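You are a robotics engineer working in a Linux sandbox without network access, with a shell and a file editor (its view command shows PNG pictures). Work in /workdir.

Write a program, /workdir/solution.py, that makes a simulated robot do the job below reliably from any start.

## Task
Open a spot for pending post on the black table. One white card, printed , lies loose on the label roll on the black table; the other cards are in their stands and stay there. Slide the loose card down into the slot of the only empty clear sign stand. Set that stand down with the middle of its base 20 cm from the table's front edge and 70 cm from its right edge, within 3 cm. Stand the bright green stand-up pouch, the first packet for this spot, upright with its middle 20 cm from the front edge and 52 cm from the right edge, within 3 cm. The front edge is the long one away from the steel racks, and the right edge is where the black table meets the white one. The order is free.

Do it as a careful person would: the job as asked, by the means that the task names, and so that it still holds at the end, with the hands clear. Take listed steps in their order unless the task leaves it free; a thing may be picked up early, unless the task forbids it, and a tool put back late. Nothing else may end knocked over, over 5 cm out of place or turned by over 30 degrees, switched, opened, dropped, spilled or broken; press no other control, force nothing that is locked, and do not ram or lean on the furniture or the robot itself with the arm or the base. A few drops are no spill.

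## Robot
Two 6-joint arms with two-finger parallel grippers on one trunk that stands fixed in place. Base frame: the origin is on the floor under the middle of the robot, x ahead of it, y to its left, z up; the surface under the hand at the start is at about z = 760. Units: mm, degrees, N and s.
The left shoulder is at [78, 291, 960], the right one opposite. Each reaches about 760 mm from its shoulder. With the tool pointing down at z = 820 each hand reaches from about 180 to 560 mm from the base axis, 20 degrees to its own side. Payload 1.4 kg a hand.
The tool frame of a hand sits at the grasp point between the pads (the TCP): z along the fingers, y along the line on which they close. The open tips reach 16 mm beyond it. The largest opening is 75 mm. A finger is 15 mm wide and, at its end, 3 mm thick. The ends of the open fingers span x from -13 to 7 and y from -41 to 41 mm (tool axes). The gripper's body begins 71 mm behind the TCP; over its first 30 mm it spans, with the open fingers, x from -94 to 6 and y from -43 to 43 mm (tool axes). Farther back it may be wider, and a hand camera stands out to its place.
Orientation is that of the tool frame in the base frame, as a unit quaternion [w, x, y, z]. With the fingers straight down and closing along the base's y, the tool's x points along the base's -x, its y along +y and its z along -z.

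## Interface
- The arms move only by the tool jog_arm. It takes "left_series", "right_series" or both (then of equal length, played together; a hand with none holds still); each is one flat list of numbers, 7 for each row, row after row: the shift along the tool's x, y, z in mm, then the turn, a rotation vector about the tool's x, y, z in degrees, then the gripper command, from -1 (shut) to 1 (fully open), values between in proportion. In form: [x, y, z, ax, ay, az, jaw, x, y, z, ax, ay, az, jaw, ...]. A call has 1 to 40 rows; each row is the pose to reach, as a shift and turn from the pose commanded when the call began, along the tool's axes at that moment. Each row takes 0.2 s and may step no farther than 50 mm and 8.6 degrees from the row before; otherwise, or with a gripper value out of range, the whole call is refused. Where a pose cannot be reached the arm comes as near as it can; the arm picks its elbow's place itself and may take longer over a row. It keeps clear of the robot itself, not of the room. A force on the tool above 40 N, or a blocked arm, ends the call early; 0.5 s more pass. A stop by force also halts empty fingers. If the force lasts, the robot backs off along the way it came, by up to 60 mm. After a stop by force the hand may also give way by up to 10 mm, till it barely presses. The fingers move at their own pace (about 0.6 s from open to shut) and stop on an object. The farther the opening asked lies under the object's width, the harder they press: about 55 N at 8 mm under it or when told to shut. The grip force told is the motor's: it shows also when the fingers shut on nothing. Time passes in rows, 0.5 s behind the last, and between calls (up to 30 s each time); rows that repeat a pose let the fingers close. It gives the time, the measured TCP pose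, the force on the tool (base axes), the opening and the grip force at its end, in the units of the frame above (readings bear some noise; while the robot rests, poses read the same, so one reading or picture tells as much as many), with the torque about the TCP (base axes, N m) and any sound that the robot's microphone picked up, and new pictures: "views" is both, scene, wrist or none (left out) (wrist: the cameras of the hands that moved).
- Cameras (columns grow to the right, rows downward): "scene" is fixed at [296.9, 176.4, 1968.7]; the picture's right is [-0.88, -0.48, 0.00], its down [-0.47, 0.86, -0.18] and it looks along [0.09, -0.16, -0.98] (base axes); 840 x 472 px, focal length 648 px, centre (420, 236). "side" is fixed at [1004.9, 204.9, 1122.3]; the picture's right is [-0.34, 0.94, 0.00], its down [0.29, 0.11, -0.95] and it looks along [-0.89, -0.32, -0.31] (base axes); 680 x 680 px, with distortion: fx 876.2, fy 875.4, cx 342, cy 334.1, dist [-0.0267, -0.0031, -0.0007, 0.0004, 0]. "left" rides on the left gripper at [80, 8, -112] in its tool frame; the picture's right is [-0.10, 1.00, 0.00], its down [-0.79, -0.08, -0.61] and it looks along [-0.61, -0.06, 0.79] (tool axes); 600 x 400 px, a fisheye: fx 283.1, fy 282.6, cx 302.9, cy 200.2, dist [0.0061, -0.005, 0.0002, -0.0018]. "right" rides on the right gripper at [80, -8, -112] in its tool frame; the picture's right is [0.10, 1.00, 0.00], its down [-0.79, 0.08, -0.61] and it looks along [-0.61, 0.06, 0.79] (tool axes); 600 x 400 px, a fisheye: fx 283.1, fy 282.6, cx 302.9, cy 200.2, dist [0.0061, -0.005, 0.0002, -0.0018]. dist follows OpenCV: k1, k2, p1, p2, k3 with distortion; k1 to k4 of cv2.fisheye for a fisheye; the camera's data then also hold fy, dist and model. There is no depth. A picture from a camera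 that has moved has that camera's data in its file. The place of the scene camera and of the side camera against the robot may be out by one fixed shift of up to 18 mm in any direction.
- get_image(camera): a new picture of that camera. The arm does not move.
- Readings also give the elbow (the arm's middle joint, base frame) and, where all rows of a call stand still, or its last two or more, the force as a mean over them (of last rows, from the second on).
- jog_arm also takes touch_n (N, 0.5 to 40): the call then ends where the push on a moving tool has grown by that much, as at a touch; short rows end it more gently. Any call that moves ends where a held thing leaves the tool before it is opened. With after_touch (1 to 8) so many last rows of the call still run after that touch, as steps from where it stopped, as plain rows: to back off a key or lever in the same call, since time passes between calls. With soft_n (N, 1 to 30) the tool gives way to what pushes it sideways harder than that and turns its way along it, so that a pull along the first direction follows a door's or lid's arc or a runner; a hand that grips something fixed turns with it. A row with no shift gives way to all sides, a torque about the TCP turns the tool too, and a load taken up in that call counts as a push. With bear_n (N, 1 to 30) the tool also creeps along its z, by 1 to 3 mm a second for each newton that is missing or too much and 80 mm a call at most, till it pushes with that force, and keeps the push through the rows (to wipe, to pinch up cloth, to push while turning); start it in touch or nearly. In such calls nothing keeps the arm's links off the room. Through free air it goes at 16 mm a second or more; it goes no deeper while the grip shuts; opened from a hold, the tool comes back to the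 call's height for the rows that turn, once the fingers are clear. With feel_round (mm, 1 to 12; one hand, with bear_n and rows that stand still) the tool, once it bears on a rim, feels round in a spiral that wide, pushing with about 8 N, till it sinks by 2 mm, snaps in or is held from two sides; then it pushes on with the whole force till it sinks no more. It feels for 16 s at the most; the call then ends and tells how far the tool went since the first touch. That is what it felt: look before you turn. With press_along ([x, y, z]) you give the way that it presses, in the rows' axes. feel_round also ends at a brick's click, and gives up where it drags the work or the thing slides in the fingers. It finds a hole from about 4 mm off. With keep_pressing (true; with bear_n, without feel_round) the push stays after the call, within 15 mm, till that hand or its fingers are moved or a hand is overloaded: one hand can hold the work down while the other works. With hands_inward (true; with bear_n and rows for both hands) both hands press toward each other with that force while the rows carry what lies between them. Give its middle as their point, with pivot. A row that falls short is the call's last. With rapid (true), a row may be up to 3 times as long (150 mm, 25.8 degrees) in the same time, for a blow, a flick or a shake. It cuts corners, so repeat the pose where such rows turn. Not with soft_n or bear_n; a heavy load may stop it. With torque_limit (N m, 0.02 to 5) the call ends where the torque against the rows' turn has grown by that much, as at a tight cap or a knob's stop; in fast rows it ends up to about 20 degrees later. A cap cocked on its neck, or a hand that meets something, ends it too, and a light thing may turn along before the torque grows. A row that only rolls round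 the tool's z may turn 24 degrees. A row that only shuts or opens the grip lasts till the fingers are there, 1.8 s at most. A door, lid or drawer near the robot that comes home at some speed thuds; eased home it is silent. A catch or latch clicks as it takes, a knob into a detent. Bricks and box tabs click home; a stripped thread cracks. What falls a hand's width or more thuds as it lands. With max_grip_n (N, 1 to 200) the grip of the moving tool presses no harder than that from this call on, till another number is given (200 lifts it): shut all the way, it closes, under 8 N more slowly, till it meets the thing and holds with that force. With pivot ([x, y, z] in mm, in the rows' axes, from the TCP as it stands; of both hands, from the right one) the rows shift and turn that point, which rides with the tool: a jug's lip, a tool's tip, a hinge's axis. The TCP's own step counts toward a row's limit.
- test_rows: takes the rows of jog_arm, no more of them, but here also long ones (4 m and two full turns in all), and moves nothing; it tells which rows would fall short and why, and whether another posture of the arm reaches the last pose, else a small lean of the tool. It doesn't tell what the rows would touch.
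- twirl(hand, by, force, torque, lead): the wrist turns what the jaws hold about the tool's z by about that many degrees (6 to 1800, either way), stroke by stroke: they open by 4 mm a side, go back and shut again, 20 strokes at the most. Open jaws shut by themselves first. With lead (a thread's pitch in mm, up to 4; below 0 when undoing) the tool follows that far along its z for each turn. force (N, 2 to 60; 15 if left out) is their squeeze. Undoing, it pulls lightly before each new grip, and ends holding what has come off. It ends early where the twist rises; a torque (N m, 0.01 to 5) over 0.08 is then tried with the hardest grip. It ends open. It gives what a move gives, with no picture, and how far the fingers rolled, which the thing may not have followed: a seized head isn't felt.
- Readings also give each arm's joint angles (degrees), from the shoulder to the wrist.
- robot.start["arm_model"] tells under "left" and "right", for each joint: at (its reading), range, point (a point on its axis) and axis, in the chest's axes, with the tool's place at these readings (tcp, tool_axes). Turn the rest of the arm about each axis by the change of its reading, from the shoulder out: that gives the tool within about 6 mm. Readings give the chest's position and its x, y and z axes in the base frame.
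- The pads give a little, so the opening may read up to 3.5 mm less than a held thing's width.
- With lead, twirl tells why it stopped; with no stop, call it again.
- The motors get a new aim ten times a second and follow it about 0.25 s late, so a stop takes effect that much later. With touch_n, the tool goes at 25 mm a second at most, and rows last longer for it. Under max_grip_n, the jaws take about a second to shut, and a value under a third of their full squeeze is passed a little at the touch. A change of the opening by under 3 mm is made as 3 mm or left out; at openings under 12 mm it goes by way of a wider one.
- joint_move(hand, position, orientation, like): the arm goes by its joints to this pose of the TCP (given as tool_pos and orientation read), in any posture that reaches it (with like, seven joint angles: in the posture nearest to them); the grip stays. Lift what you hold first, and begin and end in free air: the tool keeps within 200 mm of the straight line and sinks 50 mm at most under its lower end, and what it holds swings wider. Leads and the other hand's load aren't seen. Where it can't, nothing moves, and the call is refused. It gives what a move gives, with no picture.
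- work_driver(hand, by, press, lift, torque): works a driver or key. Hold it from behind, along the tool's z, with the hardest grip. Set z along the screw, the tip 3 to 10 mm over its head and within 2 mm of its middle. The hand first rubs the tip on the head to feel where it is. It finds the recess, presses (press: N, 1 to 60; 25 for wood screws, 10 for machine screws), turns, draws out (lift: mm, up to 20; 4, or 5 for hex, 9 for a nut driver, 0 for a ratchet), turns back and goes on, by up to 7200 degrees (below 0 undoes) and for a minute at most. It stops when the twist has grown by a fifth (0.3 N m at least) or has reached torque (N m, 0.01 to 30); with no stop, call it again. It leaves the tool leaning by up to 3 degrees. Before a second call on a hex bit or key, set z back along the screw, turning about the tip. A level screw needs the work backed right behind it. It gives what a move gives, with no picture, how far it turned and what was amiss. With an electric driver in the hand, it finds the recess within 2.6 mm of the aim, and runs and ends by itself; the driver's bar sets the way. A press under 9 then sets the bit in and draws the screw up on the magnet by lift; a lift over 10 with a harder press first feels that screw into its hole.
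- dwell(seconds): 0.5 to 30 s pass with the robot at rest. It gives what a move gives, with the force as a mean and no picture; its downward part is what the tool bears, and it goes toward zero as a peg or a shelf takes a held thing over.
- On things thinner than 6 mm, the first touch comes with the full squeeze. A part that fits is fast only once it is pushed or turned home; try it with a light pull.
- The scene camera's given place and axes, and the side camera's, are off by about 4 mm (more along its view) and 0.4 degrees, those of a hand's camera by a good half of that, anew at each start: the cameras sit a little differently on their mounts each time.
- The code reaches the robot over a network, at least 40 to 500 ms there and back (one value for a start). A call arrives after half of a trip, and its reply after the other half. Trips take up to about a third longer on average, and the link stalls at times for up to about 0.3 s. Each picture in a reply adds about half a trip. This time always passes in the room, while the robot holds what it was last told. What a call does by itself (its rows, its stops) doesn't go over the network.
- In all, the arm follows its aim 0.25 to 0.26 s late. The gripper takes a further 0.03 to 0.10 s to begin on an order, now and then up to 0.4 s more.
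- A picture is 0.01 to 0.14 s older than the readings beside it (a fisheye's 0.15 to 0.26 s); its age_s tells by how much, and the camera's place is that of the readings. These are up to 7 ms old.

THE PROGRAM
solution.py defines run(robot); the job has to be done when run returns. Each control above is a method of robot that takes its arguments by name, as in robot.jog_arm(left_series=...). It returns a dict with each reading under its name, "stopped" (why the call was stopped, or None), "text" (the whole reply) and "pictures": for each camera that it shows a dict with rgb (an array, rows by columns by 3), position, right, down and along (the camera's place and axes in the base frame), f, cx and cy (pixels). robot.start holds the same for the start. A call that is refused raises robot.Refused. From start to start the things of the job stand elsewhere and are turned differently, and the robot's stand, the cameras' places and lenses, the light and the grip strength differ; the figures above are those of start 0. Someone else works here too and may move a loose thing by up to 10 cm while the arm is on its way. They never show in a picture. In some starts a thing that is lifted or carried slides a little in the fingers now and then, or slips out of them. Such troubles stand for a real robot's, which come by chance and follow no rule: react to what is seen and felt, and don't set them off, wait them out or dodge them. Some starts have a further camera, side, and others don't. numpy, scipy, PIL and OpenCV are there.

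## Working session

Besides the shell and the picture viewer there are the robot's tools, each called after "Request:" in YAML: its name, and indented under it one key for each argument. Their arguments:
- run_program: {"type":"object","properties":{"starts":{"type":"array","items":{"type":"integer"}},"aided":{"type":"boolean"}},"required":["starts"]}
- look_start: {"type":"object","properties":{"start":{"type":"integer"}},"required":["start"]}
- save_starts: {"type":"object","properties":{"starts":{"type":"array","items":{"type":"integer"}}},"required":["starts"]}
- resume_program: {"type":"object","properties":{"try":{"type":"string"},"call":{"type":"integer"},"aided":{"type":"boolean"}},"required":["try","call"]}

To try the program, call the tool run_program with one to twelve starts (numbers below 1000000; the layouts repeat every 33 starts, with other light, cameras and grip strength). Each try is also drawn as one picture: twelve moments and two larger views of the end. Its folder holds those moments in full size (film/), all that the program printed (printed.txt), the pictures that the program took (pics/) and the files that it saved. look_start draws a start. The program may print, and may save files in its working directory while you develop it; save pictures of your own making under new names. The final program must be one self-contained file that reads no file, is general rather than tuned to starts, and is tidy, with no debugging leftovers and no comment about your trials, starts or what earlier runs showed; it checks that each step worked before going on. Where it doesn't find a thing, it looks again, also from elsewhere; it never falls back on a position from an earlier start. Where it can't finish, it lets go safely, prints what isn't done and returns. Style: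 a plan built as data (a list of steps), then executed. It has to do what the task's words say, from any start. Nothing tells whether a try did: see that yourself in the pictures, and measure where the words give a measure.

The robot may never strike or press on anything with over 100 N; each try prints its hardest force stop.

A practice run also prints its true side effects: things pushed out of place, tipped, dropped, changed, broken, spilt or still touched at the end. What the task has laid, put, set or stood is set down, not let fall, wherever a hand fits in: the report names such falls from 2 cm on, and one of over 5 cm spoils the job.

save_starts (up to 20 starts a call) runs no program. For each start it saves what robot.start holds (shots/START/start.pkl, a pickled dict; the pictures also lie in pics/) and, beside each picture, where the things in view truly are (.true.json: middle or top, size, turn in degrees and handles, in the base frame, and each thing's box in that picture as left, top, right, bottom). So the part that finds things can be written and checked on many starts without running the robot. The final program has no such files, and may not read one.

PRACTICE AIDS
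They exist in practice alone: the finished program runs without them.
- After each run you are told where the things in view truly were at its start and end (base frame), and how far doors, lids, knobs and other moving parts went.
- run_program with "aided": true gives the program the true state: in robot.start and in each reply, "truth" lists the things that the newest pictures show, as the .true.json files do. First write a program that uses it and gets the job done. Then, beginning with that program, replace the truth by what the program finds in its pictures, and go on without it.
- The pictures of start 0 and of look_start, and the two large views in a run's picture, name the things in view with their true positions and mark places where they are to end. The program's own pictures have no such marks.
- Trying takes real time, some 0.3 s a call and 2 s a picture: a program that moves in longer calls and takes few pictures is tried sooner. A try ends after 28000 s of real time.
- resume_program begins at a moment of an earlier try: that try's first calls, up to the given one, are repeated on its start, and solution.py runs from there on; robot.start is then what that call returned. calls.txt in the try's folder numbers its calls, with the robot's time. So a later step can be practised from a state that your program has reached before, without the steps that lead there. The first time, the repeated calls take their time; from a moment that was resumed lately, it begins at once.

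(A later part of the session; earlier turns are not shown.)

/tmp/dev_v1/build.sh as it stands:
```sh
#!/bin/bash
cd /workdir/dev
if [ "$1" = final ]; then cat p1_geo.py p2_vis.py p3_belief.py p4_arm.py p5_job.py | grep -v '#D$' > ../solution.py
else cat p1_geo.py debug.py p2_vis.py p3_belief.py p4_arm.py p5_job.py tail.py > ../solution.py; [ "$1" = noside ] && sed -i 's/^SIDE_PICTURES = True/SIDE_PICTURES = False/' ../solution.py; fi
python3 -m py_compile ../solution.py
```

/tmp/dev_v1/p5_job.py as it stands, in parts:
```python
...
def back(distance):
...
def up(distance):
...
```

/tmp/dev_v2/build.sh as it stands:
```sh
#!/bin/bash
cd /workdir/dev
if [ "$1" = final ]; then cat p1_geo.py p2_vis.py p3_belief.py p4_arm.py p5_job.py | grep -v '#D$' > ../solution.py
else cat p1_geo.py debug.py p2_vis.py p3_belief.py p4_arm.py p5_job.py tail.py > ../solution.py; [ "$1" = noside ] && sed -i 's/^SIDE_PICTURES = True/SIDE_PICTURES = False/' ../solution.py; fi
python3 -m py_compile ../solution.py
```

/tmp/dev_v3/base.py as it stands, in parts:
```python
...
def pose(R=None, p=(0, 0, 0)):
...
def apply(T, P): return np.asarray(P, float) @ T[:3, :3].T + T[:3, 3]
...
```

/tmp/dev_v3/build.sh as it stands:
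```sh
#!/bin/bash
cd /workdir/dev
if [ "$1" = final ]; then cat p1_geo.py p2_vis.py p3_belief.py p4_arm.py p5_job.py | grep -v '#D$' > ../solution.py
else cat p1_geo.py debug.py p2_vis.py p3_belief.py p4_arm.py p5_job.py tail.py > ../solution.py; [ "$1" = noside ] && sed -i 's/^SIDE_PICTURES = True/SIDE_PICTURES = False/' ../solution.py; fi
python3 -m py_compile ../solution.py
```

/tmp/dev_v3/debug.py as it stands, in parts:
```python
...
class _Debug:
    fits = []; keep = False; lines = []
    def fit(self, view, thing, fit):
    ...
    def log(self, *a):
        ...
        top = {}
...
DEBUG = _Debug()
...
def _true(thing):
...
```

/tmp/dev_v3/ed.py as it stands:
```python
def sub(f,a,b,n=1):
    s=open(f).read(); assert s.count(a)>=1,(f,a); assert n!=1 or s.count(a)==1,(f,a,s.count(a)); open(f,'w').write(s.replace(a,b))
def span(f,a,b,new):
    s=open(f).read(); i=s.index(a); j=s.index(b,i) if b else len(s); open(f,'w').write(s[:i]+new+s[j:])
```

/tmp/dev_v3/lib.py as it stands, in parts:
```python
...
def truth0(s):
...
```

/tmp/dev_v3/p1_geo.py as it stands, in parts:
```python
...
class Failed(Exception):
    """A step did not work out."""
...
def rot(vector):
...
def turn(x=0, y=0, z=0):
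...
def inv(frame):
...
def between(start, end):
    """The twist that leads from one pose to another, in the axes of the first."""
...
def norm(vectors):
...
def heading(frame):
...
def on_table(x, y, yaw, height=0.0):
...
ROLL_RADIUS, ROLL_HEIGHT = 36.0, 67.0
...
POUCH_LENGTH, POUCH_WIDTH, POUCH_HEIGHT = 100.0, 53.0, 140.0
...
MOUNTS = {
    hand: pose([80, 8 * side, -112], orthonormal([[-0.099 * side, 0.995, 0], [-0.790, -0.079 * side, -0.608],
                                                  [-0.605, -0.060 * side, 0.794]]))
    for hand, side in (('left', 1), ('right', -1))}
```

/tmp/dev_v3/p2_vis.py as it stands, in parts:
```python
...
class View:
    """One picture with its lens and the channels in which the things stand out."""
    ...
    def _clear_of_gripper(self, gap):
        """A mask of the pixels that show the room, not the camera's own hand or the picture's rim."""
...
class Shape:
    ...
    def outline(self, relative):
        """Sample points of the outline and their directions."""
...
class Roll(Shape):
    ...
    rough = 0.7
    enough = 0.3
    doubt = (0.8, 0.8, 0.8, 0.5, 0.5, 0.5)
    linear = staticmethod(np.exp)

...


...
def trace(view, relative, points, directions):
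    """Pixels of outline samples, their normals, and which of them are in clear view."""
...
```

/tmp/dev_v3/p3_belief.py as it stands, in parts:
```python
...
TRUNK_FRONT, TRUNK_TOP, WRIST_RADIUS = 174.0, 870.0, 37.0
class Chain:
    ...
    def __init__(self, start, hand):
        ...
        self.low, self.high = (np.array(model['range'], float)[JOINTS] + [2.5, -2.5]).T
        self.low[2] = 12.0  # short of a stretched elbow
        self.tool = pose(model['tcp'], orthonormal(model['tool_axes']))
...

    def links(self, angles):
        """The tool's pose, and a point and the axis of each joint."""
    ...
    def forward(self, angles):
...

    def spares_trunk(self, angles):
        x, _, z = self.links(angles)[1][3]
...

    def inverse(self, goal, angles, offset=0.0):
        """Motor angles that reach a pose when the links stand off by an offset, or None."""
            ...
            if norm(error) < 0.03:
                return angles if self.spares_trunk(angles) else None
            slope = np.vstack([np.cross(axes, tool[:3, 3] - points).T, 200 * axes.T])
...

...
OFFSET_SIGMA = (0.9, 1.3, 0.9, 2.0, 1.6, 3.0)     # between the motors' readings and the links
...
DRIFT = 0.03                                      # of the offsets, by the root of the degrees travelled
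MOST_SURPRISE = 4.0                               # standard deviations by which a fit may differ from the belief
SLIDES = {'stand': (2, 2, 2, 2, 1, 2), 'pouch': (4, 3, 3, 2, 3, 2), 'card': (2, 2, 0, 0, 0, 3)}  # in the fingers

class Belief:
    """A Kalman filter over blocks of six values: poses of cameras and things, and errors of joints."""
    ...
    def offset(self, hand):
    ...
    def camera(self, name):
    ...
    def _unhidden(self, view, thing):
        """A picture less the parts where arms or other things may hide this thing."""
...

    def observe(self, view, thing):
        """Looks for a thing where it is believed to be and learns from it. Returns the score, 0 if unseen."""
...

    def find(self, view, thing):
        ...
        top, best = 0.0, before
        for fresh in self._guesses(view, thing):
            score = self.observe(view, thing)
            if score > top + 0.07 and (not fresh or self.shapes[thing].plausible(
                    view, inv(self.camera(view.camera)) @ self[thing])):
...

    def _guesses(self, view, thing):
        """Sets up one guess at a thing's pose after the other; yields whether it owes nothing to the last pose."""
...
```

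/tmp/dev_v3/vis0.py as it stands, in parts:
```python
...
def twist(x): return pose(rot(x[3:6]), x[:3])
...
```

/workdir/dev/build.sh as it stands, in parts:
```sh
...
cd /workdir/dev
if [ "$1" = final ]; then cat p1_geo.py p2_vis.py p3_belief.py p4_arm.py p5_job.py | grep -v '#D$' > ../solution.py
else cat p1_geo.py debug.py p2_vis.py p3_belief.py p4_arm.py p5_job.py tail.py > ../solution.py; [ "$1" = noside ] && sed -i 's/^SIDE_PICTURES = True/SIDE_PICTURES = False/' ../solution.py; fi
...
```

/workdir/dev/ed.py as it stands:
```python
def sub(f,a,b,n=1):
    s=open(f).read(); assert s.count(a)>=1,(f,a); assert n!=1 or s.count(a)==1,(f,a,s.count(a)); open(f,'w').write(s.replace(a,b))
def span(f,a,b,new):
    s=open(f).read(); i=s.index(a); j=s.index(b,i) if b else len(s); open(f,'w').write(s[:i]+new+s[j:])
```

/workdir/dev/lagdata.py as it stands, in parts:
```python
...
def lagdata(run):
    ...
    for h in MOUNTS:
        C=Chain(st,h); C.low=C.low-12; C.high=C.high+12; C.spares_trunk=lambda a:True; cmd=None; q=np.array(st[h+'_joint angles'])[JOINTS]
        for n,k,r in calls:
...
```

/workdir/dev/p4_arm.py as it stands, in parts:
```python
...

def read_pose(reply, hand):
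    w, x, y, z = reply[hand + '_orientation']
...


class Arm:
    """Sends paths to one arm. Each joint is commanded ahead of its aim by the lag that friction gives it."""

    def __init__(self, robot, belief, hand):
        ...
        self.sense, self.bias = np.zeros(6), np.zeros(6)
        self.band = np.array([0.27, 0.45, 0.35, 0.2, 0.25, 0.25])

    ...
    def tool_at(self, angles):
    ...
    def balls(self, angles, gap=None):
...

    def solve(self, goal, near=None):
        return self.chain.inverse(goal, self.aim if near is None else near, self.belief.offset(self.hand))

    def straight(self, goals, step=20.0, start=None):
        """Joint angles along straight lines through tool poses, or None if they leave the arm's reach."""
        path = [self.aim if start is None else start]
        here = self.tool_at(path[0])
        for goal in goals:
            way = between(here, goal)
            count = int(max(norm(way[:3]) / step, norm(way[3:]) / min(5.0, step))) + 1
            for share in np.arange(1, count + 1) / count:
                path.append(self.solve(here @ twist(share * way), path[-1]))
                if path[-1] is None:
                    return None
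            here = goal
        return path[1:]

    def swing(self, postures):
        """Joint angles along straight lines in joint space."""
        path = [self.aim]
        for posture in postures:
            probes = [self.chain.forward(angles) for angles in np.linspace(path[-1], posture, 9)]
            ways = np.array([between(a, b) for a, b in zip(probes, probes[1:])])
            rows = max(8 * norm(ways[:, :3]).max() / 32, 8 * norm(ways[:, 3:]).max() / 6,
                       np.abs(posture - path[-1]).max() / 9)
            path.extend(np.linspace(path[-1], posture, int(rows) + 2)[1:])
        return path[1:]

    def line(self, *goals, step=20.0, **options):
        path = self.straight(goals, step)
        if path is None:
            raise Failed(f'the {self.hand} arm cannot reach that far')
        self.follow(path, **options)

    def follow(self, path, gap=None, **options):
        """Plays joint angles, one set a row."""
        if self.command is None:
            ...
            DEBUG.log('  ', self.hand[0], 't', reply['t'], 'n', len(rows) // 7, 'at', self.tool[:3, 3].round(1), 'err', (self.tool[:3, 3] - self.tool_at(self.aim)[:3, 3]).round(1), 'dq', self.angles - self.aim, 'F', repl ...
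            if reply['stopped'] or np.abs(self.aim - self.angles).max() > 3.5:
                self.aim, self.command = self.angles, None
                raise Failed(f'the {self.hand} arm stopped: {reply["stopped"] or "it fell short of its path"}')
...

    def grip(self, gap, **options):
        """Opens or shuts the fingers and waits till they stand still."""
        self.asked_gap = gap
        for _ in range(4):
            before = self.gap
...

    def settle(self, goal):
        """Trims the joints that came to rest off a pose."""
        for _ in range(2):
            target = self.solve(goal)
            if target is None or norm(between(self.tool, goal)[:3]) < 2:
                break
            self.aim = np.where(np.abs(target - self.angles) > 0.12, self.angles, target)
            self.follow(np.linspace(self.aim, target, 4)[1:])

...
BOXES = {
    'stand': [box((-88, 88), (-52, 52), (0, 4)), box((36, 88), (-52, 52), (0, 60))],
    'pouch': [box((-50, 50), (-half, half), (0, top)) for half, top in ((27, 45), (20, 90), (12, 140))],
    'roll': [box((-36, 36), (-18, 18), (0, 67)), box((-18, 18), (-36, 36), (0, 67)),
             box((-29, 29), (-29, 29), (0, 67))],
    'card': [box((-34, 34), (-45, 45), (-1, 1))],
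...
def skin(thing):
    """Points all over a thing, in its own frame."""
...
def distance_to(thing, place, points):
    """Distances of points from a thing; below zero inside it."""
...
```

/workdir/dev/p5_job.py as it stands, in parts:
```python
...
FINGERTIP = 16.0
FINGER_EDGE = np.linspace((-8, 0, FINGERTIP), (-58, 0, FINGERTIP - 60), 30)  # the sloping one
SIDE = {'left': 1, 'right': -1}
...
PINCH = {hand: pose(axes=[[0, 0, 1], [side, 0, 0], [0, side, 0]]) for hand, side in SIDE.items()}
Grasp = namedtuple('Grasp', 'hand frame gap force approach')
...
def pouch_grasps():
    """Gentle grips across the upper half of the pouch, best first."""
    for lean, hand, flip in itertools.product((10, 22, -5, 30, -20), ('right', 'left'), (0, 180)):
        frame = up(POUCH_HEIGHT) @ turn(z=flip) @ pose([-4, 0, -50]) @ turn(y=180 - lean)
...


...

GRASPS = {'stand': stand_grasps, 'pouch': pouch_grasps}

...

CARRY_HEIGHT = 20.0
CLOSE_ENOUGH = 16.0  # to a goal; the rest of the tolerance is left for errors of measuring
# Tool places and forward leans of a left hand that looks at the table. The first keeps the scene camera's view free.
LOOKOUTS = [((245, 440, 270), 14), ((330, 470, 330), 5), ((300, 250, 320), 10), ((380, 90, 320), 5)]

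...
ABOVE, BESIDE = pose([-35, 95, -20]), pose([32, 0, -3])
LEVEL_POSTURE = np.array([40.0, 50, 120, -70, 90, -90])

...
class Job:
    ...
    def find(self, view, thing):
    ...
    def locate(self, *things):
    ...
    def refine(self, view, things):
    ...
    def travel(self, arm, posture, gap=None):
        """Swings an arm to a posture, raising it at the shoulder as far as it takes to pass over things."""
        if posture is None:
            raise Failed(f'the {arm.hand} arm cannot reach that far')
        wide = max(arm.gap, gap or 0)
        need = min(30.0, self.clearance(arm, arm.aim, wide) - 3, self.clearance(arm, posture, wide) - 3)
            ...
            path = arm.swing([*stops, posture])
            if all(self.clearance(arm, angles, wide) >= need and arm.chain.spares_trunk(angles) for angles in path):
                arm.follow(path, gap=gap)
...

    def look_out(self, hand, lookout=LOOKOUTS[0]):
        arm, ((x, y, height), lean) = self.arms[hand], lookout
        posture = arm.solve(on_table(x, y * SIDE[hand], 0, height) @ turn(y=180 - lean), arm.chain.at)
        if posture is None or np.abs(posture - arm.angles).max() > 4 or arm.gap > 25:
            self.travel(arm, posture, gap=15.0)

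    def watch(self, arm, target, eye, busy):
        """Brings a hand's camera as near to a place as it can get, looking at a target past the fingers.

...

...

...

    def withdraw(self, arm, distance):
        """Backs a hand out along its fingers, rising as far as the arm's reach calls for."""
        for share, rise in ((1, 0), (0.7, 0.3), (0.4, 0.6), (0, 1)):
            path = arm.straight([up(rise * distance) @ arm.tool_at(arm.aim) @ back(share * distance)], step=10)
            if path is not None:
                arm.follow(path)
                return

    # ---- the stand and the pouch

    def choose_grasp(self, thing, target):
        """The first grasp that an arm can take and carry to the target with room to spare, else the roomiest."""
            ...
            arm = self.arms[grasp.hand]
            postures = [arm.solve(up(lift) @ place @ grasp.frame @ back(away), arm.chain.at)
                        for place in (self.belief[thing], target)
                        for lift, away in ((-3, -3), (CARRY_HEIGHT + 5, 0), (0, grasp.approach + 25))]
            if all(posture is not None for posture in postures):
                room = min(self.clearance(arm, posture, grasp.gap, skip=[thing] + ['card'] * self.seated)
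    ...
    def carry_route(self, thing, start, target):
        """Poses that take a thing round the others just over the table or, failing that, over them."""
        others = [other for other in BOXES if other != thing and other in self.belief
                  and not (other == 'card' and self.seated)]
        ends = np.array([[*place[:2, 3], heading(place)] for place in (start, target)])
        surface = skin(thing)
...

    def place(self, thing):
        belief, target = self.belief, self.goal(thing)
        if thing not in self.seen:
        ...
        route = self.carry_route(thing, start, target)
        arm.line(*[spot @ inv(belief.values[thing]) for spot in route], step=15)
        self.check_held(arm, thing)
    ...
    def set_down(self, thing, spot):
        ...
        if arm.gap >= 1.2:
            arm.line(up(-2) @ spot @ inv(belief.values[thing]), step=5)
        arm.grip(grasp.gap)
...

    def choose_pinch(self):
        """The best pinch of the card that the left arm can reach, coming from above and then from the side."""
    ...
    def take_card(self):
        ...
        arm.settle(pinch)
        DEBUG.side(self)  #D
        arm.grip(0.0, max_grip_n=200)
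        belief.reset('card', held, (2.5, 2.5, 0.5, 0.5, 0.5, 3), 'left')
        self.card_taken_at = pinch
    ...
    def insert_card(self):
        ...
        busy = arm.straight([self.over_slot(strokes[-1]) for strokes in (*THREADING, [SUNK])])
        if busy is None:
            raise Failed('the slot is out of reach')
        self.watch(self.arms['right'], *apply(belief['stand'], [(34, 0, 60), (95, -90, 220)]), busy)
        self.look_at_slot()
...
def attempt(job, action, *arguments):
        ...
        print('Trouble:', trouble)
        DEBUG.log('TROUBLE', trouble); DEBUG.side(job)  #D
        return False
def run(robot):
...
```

```bash
cd /workdir/dev && python3 - <<'E'
from ed import *
sub('p2_vis.py',"    enough = 0.3\n","    enough = 0.45\n")
f='p3_belief.py'
sub(f,"self.low[2] = 12.0","self.low[2] = 22.0")
sub(f,"MOST_SURPRISE = 4.0                               # standard deviations by which a fit may differ from the belief\n","")
sub(f,"def observe(self, view, thing):","def observe(self, view, thing, most_surprise=4.5):")
sub(f,"MOST_SURPRISE","most_surprise")
sub(f,"""        for fresh in self._guesses(view, thing):
            score = self.observe(view, thing)
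""","""        for count, fresh in enumerate(self._guesses(view, thing)):
            score = self.observe(view, thing, min(4.0 + count, 5.5))
""")
f='p4_arm.py'
sub(f,"self.band = np.array([0.27, 0.45, 0.35, 0.2, 0.25, 0.25])","self.band = np.array([0.27, 0.55, 0.35, 0.28, 0.3, 0.3])")
sub(f,"""            if reply['stopped'] or np.abs(self.aim - self.angles).max() > 3.5:
""","""            astray = norm(between(self.tool, self.tool_at(self.aim))) > 25
            if reply['stopped'] or astray or 'out of reach' in reply['text']:
""")
sub(f,'''        self.asked_gap = gap
        for _ in range(4):''','''        self.asked_gap, self.bias = gap, np.zeros(6)
        for _ in range(4):''')
span(f,"def read_pose","class Arm","")
f='p5_job.py'
span(f,"    for lean, hand, flip in","GRASPS = ",'''    for lean, hand, flip in itertools.product((10, 20, -5, 28, 36, -20), ('right', 'left'), (0, 180)):
        place = pose([-lean / 4, 0, POUCH_HEIGHT - 52 + abs(lean) / 4.5])
        yield Grasp(hand, turn(z=flip) @ place @ turn(y=180 - lean), 58.0, 12, 78.0)


def card_pinches(roll):
    """Level pinches of the card's top left corner that just pass the roll, all in the card's frame."""
    for swing in (-10, 0, 10, -20, 20, -35, 35):
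        for across in np.arange(34, 56, 0.5):
            frame = pose([-23, across, 0]) @ turn(z=swing) @ PINCH['left'] @ back(FINGERTIP)
            if norm(apply(inv(roll) @ frame, FINGER_EDGE)[:, :2]).min() > ROLL_RADIUS:
                if (distance_to('card', inv(frame), FINGER_PAD) < 0).sum() > LEAST_PINCHED:
                    yield frame
                break


''')
span(f,"FINGER_EDGE = ","SIDE = ",'''FINGER_EDGE = np.linspace((-8, 0, FINGERTIP), (-58, 0, FINGERTIP - 60), 61)  # the sloping one
FINGER_PAD = np.array([(x, 0, z) for first, _, z in FINGER_EDGE for x in np.arange(first, 7)])  # a point per mm2
LEAST_PINCHED = 60  # mm2 of the card
''')
sub(f,"CARRY_HEIGHT = 20.0","CARRY_HEIGHT = 26.0")
span(f,"LOOKOUTS = ","LEVEL_POSTURE",'''LOOKOUTS = [((225, 440, 270), 9), ((300, 470, 270), 10), ((260, 320, 270), 10), ((350, 100, 255), 12)]

# From the pinch of the card, in the tool's axes: where the hand looks at it, and the way in from there.
WAY_IN = [(-35, 95, -20), (0, 30, -23), (0, 0, -21), (0, 0, 0)]
''')
span(f,"    def look_out","    def watch",'''    def look_out(self, hand, lookout=LOOKOUTS[0]):
        arm, ((x, y, height), lean) = self.arms[hand], lookout
        place = on_table(x, y * SIDE[hand], 0, height)
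        posture = arm.solve(arm.first_in_reach(place @ turn(y=180 - lean - more) for more in (0, 4, 8, 16)))
        if np.abs(posture - arm.angles).max() > 5 or arm.gap > 25:
            self.travel(arm, posture, gap=15.0)

''')
sub(f,"""            postures = [arm.solve(up(lift) @ place @ grasp.frame @ back(away), arm.chain.at)
                        for place in (self.belief[thing], target)
                        for lift, away in ((-3, -3), (CARRY_HEIGHT + 5, 0), (0, grasp.approach + 25))]
""","""            tools = [self.belief[thing] @ grasp.frame @ back(grasp.approach + away) for away in (-30, 25)]
            tools += [pose([4, 0, lift]) @ place @ grasp.frame
                      for place in (self.belief[thing], target) for lift in (-4, CARRY_HEIGHT + 3)]
            postures = [arm.solve(tool, arm.chain.at) for tool in tools]
""")
sub(f,"""    def place(self, thing):
""","""    def holding_at(self, thing, spot):
        \"\"\"The tool's pose that holds a thing at a spot, leaning back a little if the arm's reach calls for it.\"\"\"
        arm, grip = self.arms[self.belief.holder[thing]], inv(self.belief.values[thing])
        return arm.first_in_reach(pose(spot[:3, 3], rot([0, -lean, 0]) @ spot[:3, :3]) @ grip
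                                  for lean in (0, 2, 4, -3, 7, 10))

    def place(self, thing):
""")
sub(f,"[spot @ inv(belief.values[thing]) for spot in route]","[self.holding_at(thing, spot) for spot in route]")
sub(f,"arm.line(up(-2) @ spot @ inv(belief.values[thing]), step=5)","arm.line(self.holding_at(thing, up(-2) @ spot), step=5)")
span(f,"    def choose_pinch","        DEBUG.side(self)  #D\n        arm.grip(0.0, max_grip_n=200)",'''    def way_to_card(self):
        """Tool poses along WAY_IN, dipping toward the card as far as reach calls for, and the level pinch.

        Of the ways that pass the other things, the flattest is taken.
        """
        arm, card, ways = self.arms['left'], self.belief['card'], []
        for rank, frame in enumerate(card_pinches(inv(card) @ self.belief['roll'])):
            try:
                tools = [arm.first_in_reach((card @ frame @ pose(spot) @ up(FINGERTIP) @ turn(x=dip) @ back(FINGERTIP)
                                             for dip in range(0, 27, 2)), LEVEL_POSTURE) for spot in WAY_IN]
                path = arm.straight(tools, 10, arm.solve(tools[0], LEVEL_POSTURE))
            except Failed:
                continue
            room = min(self.clearance(arm, angles, CARD_GAP, skip=('card', 'roll')) for angles in path)
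            dip = between(card @ frame, tools[-1])[3]
            if room > -2 and dip < 19:
                ways.append((dip + 3 * rank + 2 * max(0, 5 - room), tools, frame, room, dip))
        if not ways:
            raise Failed('no clear way to pinch the card')
        DEBUG.log('pinch', [(between(np.eye(4), w[2] @ up(FINGERTIP) @ inv(PINCH['left']))[[1, 5]], round(w[3]), round(w[4])) for w in sorted(ways, key=lambda way: way[0])[:1]])  #D
        return min(ways, key=lambda way: way[0])[1:3]

    def take_card(self):
        """The left hand pinches the corner of the card that juts out over the roll."""
        belief, arm = self.belief, self.arms['left']
        self.locate('card')
        for _ in range(4):
            aimed = belief['card']
            self.travel(arm, arm.solve(self.way_to_card()[0][0], LEVEL_POSTURE), gap=CARD_GAP)
            view = self.view('left')
            if not self.find(view, 'card'):
                raise Failed('lost sight of the card')
            self.refine(view, [])
            if norm(between(aimed, belief['card'])) < 20:
                break
        (*way, pinch), frame = self.way_to_card()
        arm.line(*way, step=10)
        arm.settle(way[-1], within=4)
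        arm.line(pinch, step=4)
        arm.settle(pinch, within=2)
''')
sub(f,"belief.reset('card', held, ","belief.reset('card', inv(frame), ")
sub(f,"LEVEL_POSTURE = ","CARD_GAP = 24.0\nLEVEL_POSTURE = ")
sub(f,"""        if posture is None:
            raise Failed(f'the {arm.hand} arm cannot reach that far')
        wide""","        wide")
sub(f,"""        if busy is None:
            raise Failed('the slot is out of reach')
""","")
sub(f,"""            path = arm.straight([up(rise * distance) @ arm.tool_at(arm.aim) @ back(share * distance)], step=10)
            if path is not None:
                arm.follow(path)
                return
""","")
sub(f,"""        for share, rise in ((1, 0), (0.7, 0.3), (0.4, 0.6), (0, 1)):
""","""        arm.line(arm.first_in_reach(up((1 - share) * distance) @ arm.tool_at(arm.aim) @ back(share * distance)
                                    for share in (1, 0.7, 0.4, 0)), step=10)
""")
sub(f,"""            postures = [arm.solve(tool, arm.chain.at) for tool in tools]
            if all(posture is not None for posture in postures):
                room = min(self.clearance(arm, posture, grasp.gap, skip=[thing] + ['card'] * self.seated)
                           for posture in postures)
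""","""            if all(arm.reaches(tool, arm.chain.at) for tool in tools):
                room = min(self.clearance(arm, arm.solve(tool, arm.chain.at), grasp.gap, self.load(thing))
                           for tool in tools)
""")
sub(f,"""        others = [other for other in BOXES if other != thing and other in self.belief
                  and not (other == 'card' and self.seated)]
""","""        others = [other for other in BOXES if other in self.belief and other not in self.load(thing)]
""")
sub(f,"""    def choose_grasp""","""    def load(self, thing):
        return [thing, 'card'] if thing == 'stand' and self.seated else [thing]

    def choose_grasp""")
f='p4_arm.py'
span(f,"    def solve(self","    def swing",'''    def solve(self, goal, near=None):
        """Joint angles for a tool pose, sought from a posture nearby, by default the present one."""
        for start in (self.aim if near is None else near, self.chain.at):
            angles = self.chain.inverse(goal, start, self.belief.offset(self.hand))
            if angles is not None:
                return angles
        raise Failed(f'the {self.hand} arm cannot reach that far')

    def reaches(self, goal, near=None):
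        """Whether a tool pose is within reach with a little to spare."""
        try:
            angles = self.solve(goal, near)
        except Failed:
            return False
        spare = np.minimum(angles - self.chain.low, self.chain.high - angles)
        return spare.min() > 1 and spare[2] > 5 and self.chain.trunk_gap(angles) > 3

    def first_in_reach(self, goals, near=None):
        for goal in goals:
            if self.reaches(goal, near):
                return goal
        raise Failed(f'the {self.hand} arm cannot reach that far')

    def straight(self, goals, step=20.0, start=None):
        """Joint angles along straight lines through tool poses."""
        path = [self.aim if start is None else start]
        here = self.tool_at(path[0])
        for goal in goals:
            way = between(here, goal)
            count = int(max(norm(way[:3]) / step, norm(way[3:]) / min(5.0, step))) + 1
            for share in np.arange(1, count + 1) / count:
                path.append(self.solve(here @ twist(share * way), path[-1]))
            here = goal
        return path[1:]

''')
span(f,"        path = self.straight(goals, step)","    def follow","        self.follow(self.straight(goals, step), **options)\n\n")
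f='p3_belief.py'
span(f,"    def spares_trunk","    def inverse",'''    def trunk_gap(self, angles):
        """The room between the wrist and the robot's own trunk, less a margin."""
        x, _, z = self.links(angles)[1][3]
        return np.hypot(max(x - TRUNK_FRONT, 0), max(z - TRUNK_TOP, 0)) - WRIST_RADIUS - 4

''')
sub(f,"self.spares_trunk(angles)","self.trunk_gap(angles) > 0")
sub('p5_job.py',"arm.chain.spares_trunk(angles)","arm.chain.trunk_gap(angles) > -2")
sub('lagdata.py',"C.spares_trunk=lambda a:True","C.trunk_gap=lambda a:9")
E
cat > ksim.py <<'E'
# kinematic simulator: perfect perception (with field of view), no dynamics.  ksim.py first last [move]
from lib import *
import io,contextlib
def simulate(seed,move,verbose=False):
    R=np.random.default_rng(seed); st=pickle.load(open(f'../shots/{seed%33}/start.pkl','rb')); T=truth0(seed)
    W={'table':on_table(*T['table'],0),'stand':on_table(*T['stand'],0),'pouch':on_table(*T['pouch'],0),'roll':on_table(*T['roll'],0),'card':on_table(*T['card'],0,67.5)}
    sh=pose([*R.normal(size=2)*5,0]); W={k:sh@v for k,v in W.items()}
    notes=[]; state={'move':move,'job':None}; worst={}
    class Rob:
        start=st; calls=[]
        class Refused(Exception): pass
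    def coworker(arm):
        th=state['move']; B=arm.belief
        if th and norm(arm.tool[:3,3]-W[th][:3,3])<260:
            state['move']=None
            for _ in range(200):
                a=R.uniform(0,360); d=R.uniform(40,100); new=pose(rot([0,0,a])@[d,0,0])@W[th]@turn(z=R.uniform(-15,15)); P=apply(new,skin(th))
                if P[:,0].min()>W['table'][0,3] and all(distance_to(o,W[o],P).min()>(25 if th=='roll' else 8) for o in BOXES if o!=th and (th,o)!=('roll','card')):
                    if th=='roll': W['card']=new@inv(W[th])@W['card']
                    notes.append(f'moved {th} {(new-W[th])[:2,3].round()} {heading(new):.0f}'); W[th]=new; break
    def follow(self,path,gap=None,**o):
        B=self.belief
        if gap is not None: B.gaps[self.hand]=gap
        prev=self.aim
        for q in path:
            step=between(self.chain.forward(prev),self.chain.forward(q))
            if norm(step[:3])>45 or norm(step[3:])>7.8 or np.abs(q-prev).max()>25: notes.append(f'JUMP {(q-prev).round()}')
            prev=q; p,r=self.balls(q)
            for th in BOXES:
                if th in B and B.holder[th]: continue
                d=(distance_to(th,W[th],p)-r); fn=sys._getframe(1); names=[]
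                while fn: names.append(fn.f_code.co_name); fn=fn.f_back
                ctx=[n for n in names if n in ('travel','take_card','insert_card','place','recover')][0]
                if ctx=='place' and th==state.get('thing'): d=d[16:]
                if ctx=='take_card' and th in ('card','roll') or ctx=='insert_card' and th in ('card','stand'): d=d[16:]
                if d.min()<0: worst[ctx,self.hand[0],th]=min(worst.get((ctx,self.hand[0],th),0),round(d.min()))
        self.aim=B.angles[self.hand]=path[-1]; coworker(self)
    def grip(self,gap,**o): self.belief.gaps[self.hand]=max(gap,3)
    def view(self,cam):
        v=copy.copy(views[cam])
        if cam in MOUNTS: v.clear=v._clear_of_gripper(self.belief.gaps[cam])
        return v
    def observe(B,v,th,*a):
        if not B.holder.get(th):
            old=B.values.get(th); B.values[th]=W[th]; B.holder[th]=None
        rel=inv(B.camera(v.camera))@B[th]; seen=trace(B._unhidden(v,th),rel,*B.shapes[th].outline(rel))[2].mean()
        if seen<(0.15 if th=='table' else 0.3) and not B.holder[th]:
            if old is None: del B.values[th]
            else: B.values[th]=old
        return float(seen>=(0.15 if th=='table' else 0.3))
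    def reset(B,name,value,sigma,holder=None):
        if B.holder.get(name) and not holder: W[name]=value
        B.values[name],B.holder[name]=(R.normal(size=6)*OFFSET_SIGMA*.8 if 'offset' in name else value),holder
    views={c:View(c,st['pictures'][c],None if c=='scene' else 75) for c in ('scene','left','right')}
    Arm.follow,Arm.grip,Job.view,Belief.observe,Belief.find,Belief.reset,Belief.loosen=follow,grip,view,observe,observe,reset,lambda *a:None
    def place(j,th): state['thing']=th; _place(j,th)
    Job.place=place; Job.under_lips=lambda *a:True; DEBUG.side=lambda j:None; DEBUG.keep='echo' if verbose else False
    out=io.StringIO(); t=time.time()
    if verbose: run(Rob())
    else:
        with contextlib.redirect_stdout(out): run(Rob())
    o=list(dict.fromkeys(out.getvalue().strip().split('\n')))
    if o!=['Done.'] or worst or any('JUMP' in n for n in notes): print(seed,T['table'],notes[:3],worst,o[:3],o[-1][:60] if len(o)>3 else '',f'{time.time()-t:.0f}s',flush=True)
_place=Job.place
if __name__=='__main__':
    a,b=int(sys.argv[1]),int(sys.argv[2])
    for s in range(a,b+1): simulate(s,sys.argv[3] if len(sys.argv)>3 else None,a==b)
E
export OMP_NUM_THREADS=1 OPENBLAS_NUM_THREADS=1; time (python3 ksim.py 0 16 & python3 ksim.py 17 32; wait)
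```

```text
Traceback (most recent call last):
Traceback (most recent call last):
  File "/workdir/dev/ksim.py", line 67, in <module>
    for s in range(a,b+1): simulate(s,sys.argv[3] if len(sys.argv)>3 else None,a==b)
                           ~~~~~~~~^^^^^^^^^^^^^^^^^^^^^^^^^^^^^^^^^^^^^^^^^^^^^^^^^
  File "/workdir/dev/ksim.py", line 61, in simulate
    with contextlib.redirect_stdout(out): run(Rob())
                                          ~~~^^^^^^^
  File "p5_job.py", line 496, in run
    if not attempt(job, step.action, *step.arguments):
           ~~~~~~~^^^^^^^^^^^^^^^^^^^^^^^^^^^^^^^^^^^
  File "p5_job.py", line 481, in attempt
    action(job, *arguments)
    ~~~~~~^^^^^^^^^^^^^^^^^
  File "p5_job.py", line 431, in survey
    self.locate('card', 'stand', 'pouch')
    ~~~~~~~~~~~^^^^^^^^^^^^^^^^^^^^^^^^^^
  File "p5_job.py", line 107, in locate
    missing = [thing for thing in things if thing not in self.seen and not self.find(view, thing)]
                                                                           ~~~~~~~~~^^^^^^^^^^^^^
  File "p5_job.py", line 89, in find
    DEBUG.seen(self, view, thing, score)  #D
    ~~~~~~~~~~^^^^^^^^^^^^^^^^^^^^^^^^^^
  File "debug.py", line 31, in _seen
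    DEBUG.log('see', view.camera, thing, float(score), f'n{DEBUG.last[3]}', *((b[thing][:3, 3].round(1), heading(b[thing])) if thing in b.values else ()), _true(thing))
                                                           ^^^^^^^^^^
AttributeError: '_Debug' object has no attribute 'last'
  File "/workdir/dev/ksim.py", line 67, in <module>
    for s in range(a,b+1): simulate(s,sys.argv[3] if len(sys.argv)>3 else None,a==b)
                           ~~~~~~~~^^^^^^^^^^^^^^^^^^^^^^^^^^^^^^^^^^^^^^^^^^^^^^^^^
  File "/workdir/dev/ksim.py", line 61, in simulate
    with contextlib.redirect_stdout(out): run(Rob())
                                          ~~~^^^^^^^
  File "p5_job.py", line 496, in run
    if not attempt(job, step.action, *step.arguments):
           ~~~~~~~^^^^^^^^^^^^^^^^^^^^^^^^^^^^^^^^^^^
  File "p5_job.py", line 481, in attempt
    action(job, *arguments)
    ~~~~~~^^^^^^^^^^^^^^^^^
  File "p5_job.py", line 431, in survey
    self.locate('card', 'stand', 'pouch')
    ~~~~~~~~~~~^^^^^^^^^^^^^^^^^^^^^^^^^^
  File "p5_job.py", line 107, in locate
    missing = [thing for thing in things if thing not in self.seen and not self.find(view, thing)]
                                                                           ~~~~~~~~~^^^^^^^^^^^^^
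  File "p5_job.py", line 89, in find
    DEBUG.seen(self, view, thing, score)  #D
    ~~~~~~~~~~^^^^^^^^^^^^^^^^^^^^^^^^^^
  File "debug.py", line 31, in _seen
    DEBUG.log('see', view.camera, thing, float(score), f'n{DEBUG.last[3]}', *((b[thing][:3, 3].round(1), heading(b[thing])) if thing in b.values else ()), _true(thing))
                                                           ^^^^^^^^^^
AttributeError: '_Debug' object has no attribute 'last'

real	0m0.626s
user	0m0.915s
sys	0m0.216s
```

```bash
cd /workdir/dev && sed -i 's/fits = \[\]; keep = False; lines = \[\]/fits = []; keep = False; lines = []; last = (0, 0, 0, 0)/' debug.py && python3 - <<'E'
from ed import *
f='p4_arm.py'
sub(f,"def settle(self, goal):","def settle(self, goal, within):")
sub(f,"""            target = self.solve(goal)
            if target is None or norm(between(self.tool, goal)[:3]) < 2:
                break
""","""            if norm(between(self.tool, goal)[:3]) < within:
                break
            target = self.solve(goal)
""")
E
sed -i '1a os.environ["OMP_NUM_THREADS"]=os.environ["OPENBLAS_NUM_THREADS"]="1"' lib.py; time (python3 ksim.py 0 16 2>&1 | tail -20 & python3 ksim.py 17 32 2>&1 | tail -20; wait)
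```

```text
17 [ 340. -490.] [] {('place', 'l', 'stand'): -19} ['Done.']  4s
18 [ 240. -490.] [] {('place', 'l', 'stand'): -19} ['Trouble: the right arm cannot reach that far', 'Done.']  4s
19 [ 290. -590.] [] {('place', 'l', 'stand'): -19} ['Done.']  4s
20 [ 290. -540.] [] {('place', 'l', 'stand'): -19} ['Done.']  4s
21 [ 240. -540.] [] {('place', 'l', 'stand'): -19} ['Done.']  4s
22 [ 340. -590.] [] {('place', 'l', 'stand'): -19} ['Done.']  5s
23 [ 290. -540.] [] {('place', 'l', 'stand'): -19} ['Done.']  4s
24 [ 290. -540.] [] {('place', 'l', 'stand'): -19} ['Done.']  4s
25 [ 340. -590.] [] {('place', 'l', 'stand'): -19} ['Done.']  4s
26 [ 240. -540.] [] {('place', 'l', 'stand'): -19} ['Done.']  4s
27 [ 340. -540.] [] {('place', 'l', 'stand'): -19} ['Done.']  4s
28 [ 290. -540.] [] {('place', 'l', 'stand'): -19} ['Done.']  4s
29 [ 290. -540.] [] {('place', 'l', 'stand'): -19} ['Done.']  4s
30 [ 290. -540.] [] {('place', 'l', 'stand'): -19} ['Done.']  4s
31 [ 290. -590.] [] {('place', 'l', 'stand'): -19} ['Done.']  4s
32 [ 340. -490.] [] {('place', 'l', 'stand'): -19} ['Done.']  4s
0 [ 290. -540.] [] {('place', 'l', 'stand'): -19} ['Done.']  4s
1 [ 240. -540.] [] {('place', 'l', 'stand'): -19} ['Done.']  4s
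2 [ 340. -540.] [] {('place', 'l', 'stand'): -19} ['Done.']  4s
3 [ 240. -540.] [] {('place', 'l', 'stand'): -19} ['Done.']  4s
4 [ 340. -490.] [] {('place', 'l', 'stand'): -19} ['Done.']  4s
5 [ 290. -590.] [] {('place', 'l', 'stand'): -19} ['Done.']  4s
6 [ 290. -540.] [] {('place', 'l', 'stand'): -19} ['Done.']  4s
7 [ 290. -540.] [] {('place', 'l', 'stand'): -19} ['Done.']  4s
8 [ 340. -540.] [] {('place', 'l', 'stand'): -19} ['Done.']  5s
9 [ 340. -540.] [] {('place', 'l', 'stand'): -19} ['Done.']  4s
10 [ 340. -540.] [] {('place', 'l', 'stand'): -19} ['Done.']  4s
11 [ 290. -590.] [] {('place', 'l', 'stand'): -19} ['Done.']  4s
12 [ 240. -540.] [] {('place', 'l', 'stand'): -19} ['Done.']  4s
13 [ 240. -490.] [] {('place', 'l', 'stand'): -19} ['Trouble: the right arm cannot reach that far', 'Done.']  4s
14 [ 290. -590.] [] {('place', 'l', 'stand'): -19} ['Done.']  4s
15 [ 340. -540.] [] {('place', 'l', 'stand'): -19} ['Done.']  4s
16 [ 290. -590.] [] {('place', 'l', 'stand'): -19} ['Done.']  4s
real	1m10.566s
user	2m16.446s
sys	0m0.879s
```

```bash
cd /workdir/dev && python3 - <<'E'
from ed import *
sub('ksim.py',"while fn: names.append(fn.f_code.co_name); fn=fn.f_back","while fn:\n                    if fn.f_code.co_name=='place': state['thing']=fn.f_locals['thing']\n                    names.append(fn.f_code.co_name); fn=fn.f_back")
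sub('p5_job.py',"DEBUG.log('TROUBLE', trouble);","import traceback; DEBUG.log('TROUBLE', trouble, '@', *[f.name for f in traceback.extract_tb(trouble.__traceback__)[1:]]);")
E
python3 ksim.py 13 13 | grep -B4 -A1 TROUBLE
```

```text
see left stand 1.00 n0 [449.1 194.6 760. ] 0.00 
see left pouch 1.00 n0 [449.1  14.6 786. ] 0.00 
see left roll 0.00 n0 [459.1 -85.4 760. ] 0.00 
Trouble: the right arm cannot reach that far
TROUBLE the right arm cannot reach that far @ place set_down withdraw first_in_reach
see scene stand 1.00 n0 [449.1 194.6 760. ] 0.00 
```

```bash
cd /workdir/dev && python3 - <<'E'
from ed import *
span('p5_job.py','        """Backs a hand out',"    # ---- the stand and",'''        """Backs a hand out along its fingers, bearing off as far as the arm's reach calls for."""
        backed = arm.tool_at(arm.aim) @ back(distance)
        asides = np.array([(0, 0, 0), (-0.25, 0, 0), (0.3, 0, 0.3), (-0.5, 0, 0), (0.6, 0, 0.6), (1, 0, 1)])
        arm.line(arm.first_in_reach(pose(aside) @ backed for aside in distance * asides), step=10)

''')
E
time (python3 ksim.py 33 65 stand 2>&1 | tail -20 & python3 ksim.py 33 65 pouch 2>&1 | tail -20; wait;  python3 ksim.py 33 65 roll 2>&1 | tail -25 & python3 ksim.py 66 98 2>&1 | tail; wait)
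```

```text
36 [ 240. -540.] ['moved pouch [29. 46.] 2'] {('place', 'l', 'pouch'): -21} ['Done.']  4s
41 [ 340. -540.] ['moved pouch [-13.  74.] 8'] {('place', 'l', 'pouch'): -11} ['Done.']  4s
33 [ 290. -540.] ['moved roll [86.  8.] 9'] {} ['Trouble: no clear way to pinch the card', 'Not done: slide the card into the stand']  5s
36 [ 240. -540.] ['moved roll [ 68. -38.] -14'] {} ['Trouble: no clear way to pinch the card', 'Not done: slide the card into the stand']  4s
37 [ 340. -490.] ['moved roll [86. -4.] -15'] {} ['Trouble: no clear way to pinch the card', 'Not done: slide the card into the stand']  4s
39 [ 290. -540.] ['moved roll [ 87. -13.] -11'] {} ['Trouble: no clear way to pinch the card', 'Not done: slide the card into the stand']  4s
41 [ 340. -540.] ['moved roll [80. 31.] -10'] {} ['Trouble: no clear way to pinch the card', 'Not done: slide the card into the stand']  4s
43 [ 340. -540.] ['moved roll [ 86. -27.] 1'] {} ['Trouble: no clear way to pinch the card', 'Not done: slide the card into the stand']  5s
46 [ 240. -490.] ['moved roll [-46.  38.] -7'] {} ['Trouble: no clear way to pinch the card', 'Not done: slide the card into the stand']  6s
49 [ 290. -590.] ['moved roll [ 68. -30.] -14'] {} ['Trouble: no clear way to pinch the card', 'Not done: slide the card into the stand']  4s
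53 [ 290. -540.] ['moved roll [-32.  32.] -14'] {} ['Trouble: no clear way to pinch the card', 'Not done: slide the card into the stand']  4s
55 [ 340. -590.] ['moved roll [86. 48.] 3'] {} ['Trouble: no clear way to pinch the card', 'Not done: slide the card into the stand']  4s
56 [ 290. -540.] ['moved roll [ 58. -80.] -4'] {('take_card', 'l', 'pouch'): 0} ['Done.']  4s
58 [ 340. -590.] ['moved roll [ 50. -44.] -9'] {} ['Trouble: no clear way to pinch the card', 'Not done: slide the card into the stand']  5s
59 [ 240. -540.] ['moved roll [ 15. -44.] -8'] {} ['Trouble: no clear way for the left arm', 'Not done: slide the card into the stand']  3s
60 [ 340. -540.] ['moved roll [17. 64.] -12'] {} ['Trouble: no clear way to pinch the card', 'Not done: slide the card into the stand']  4s
61 [ 290. -540.] ['moved roll [80. 42.] -14'] {} ['Trouble: no clear way to pinch the card', 'Not done: slide the card into the stand']  4s
64 [ 290. -590.] ['moved roll [ 71. -18.] 0'] {} ['Trouble: no clear way to pinch the card', 'Not done: slide the card into the stand']  4s
real	4m36.191s
user	8m59.513s
sys	0m1.496s
```

```bash
cd /workdir/dev && ./build.sh noside && cat > moves.py <<'E'
from lib import *
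from lib import _true
for run in sorted(sum((glob.glob(f'../runs/{p}_*') for p in sys.argv[1:]),[])):
    st,calls=pickle.load(open(run+'/rec.pkl','rb')); last={}; out=[]; held=set(); T=truth0(int(run.split('start')[1])); closed=0
    for i,(n,k,r) in enumerate(calls):
        if isinstance(r,str): continue
        if r.get('stopped'): out.append(f'[{i+1}] STOP {r["stopped"]}')
        if 'sound' in r.get('text',''): out.append(f'[{i+1}] '+[l for l in r['text'].split('\n') if 'sound' in l][0])
        if 'max_grip_n' in k: closed+=1
        DEBUG.truth=r.get('truth')
        for th,need in (('stand',1),('pouch',2),('card',3),('roll',3)):
            t=_true(th)
            if t and closed<need and th not in last and norm(t[0][:2]-T[th])>8: last[th]=1; out.append(f'[{i+1}] {th} {t[0][:2]-T[th]} {t[1]}')
    if out: print(run[8:],*out)
E
python3 moves.py 009 011 012
```

```text
009_start3 [8] stand [ 81. -30.] 90.0
012_start19 [9] stand [31. 51.] 91.0
012_start20 [9] stand [51. -1.] 90.0
012_start21 [20] pouch [-4. -8.] None [37] card [-101.  171.] 85.0
```

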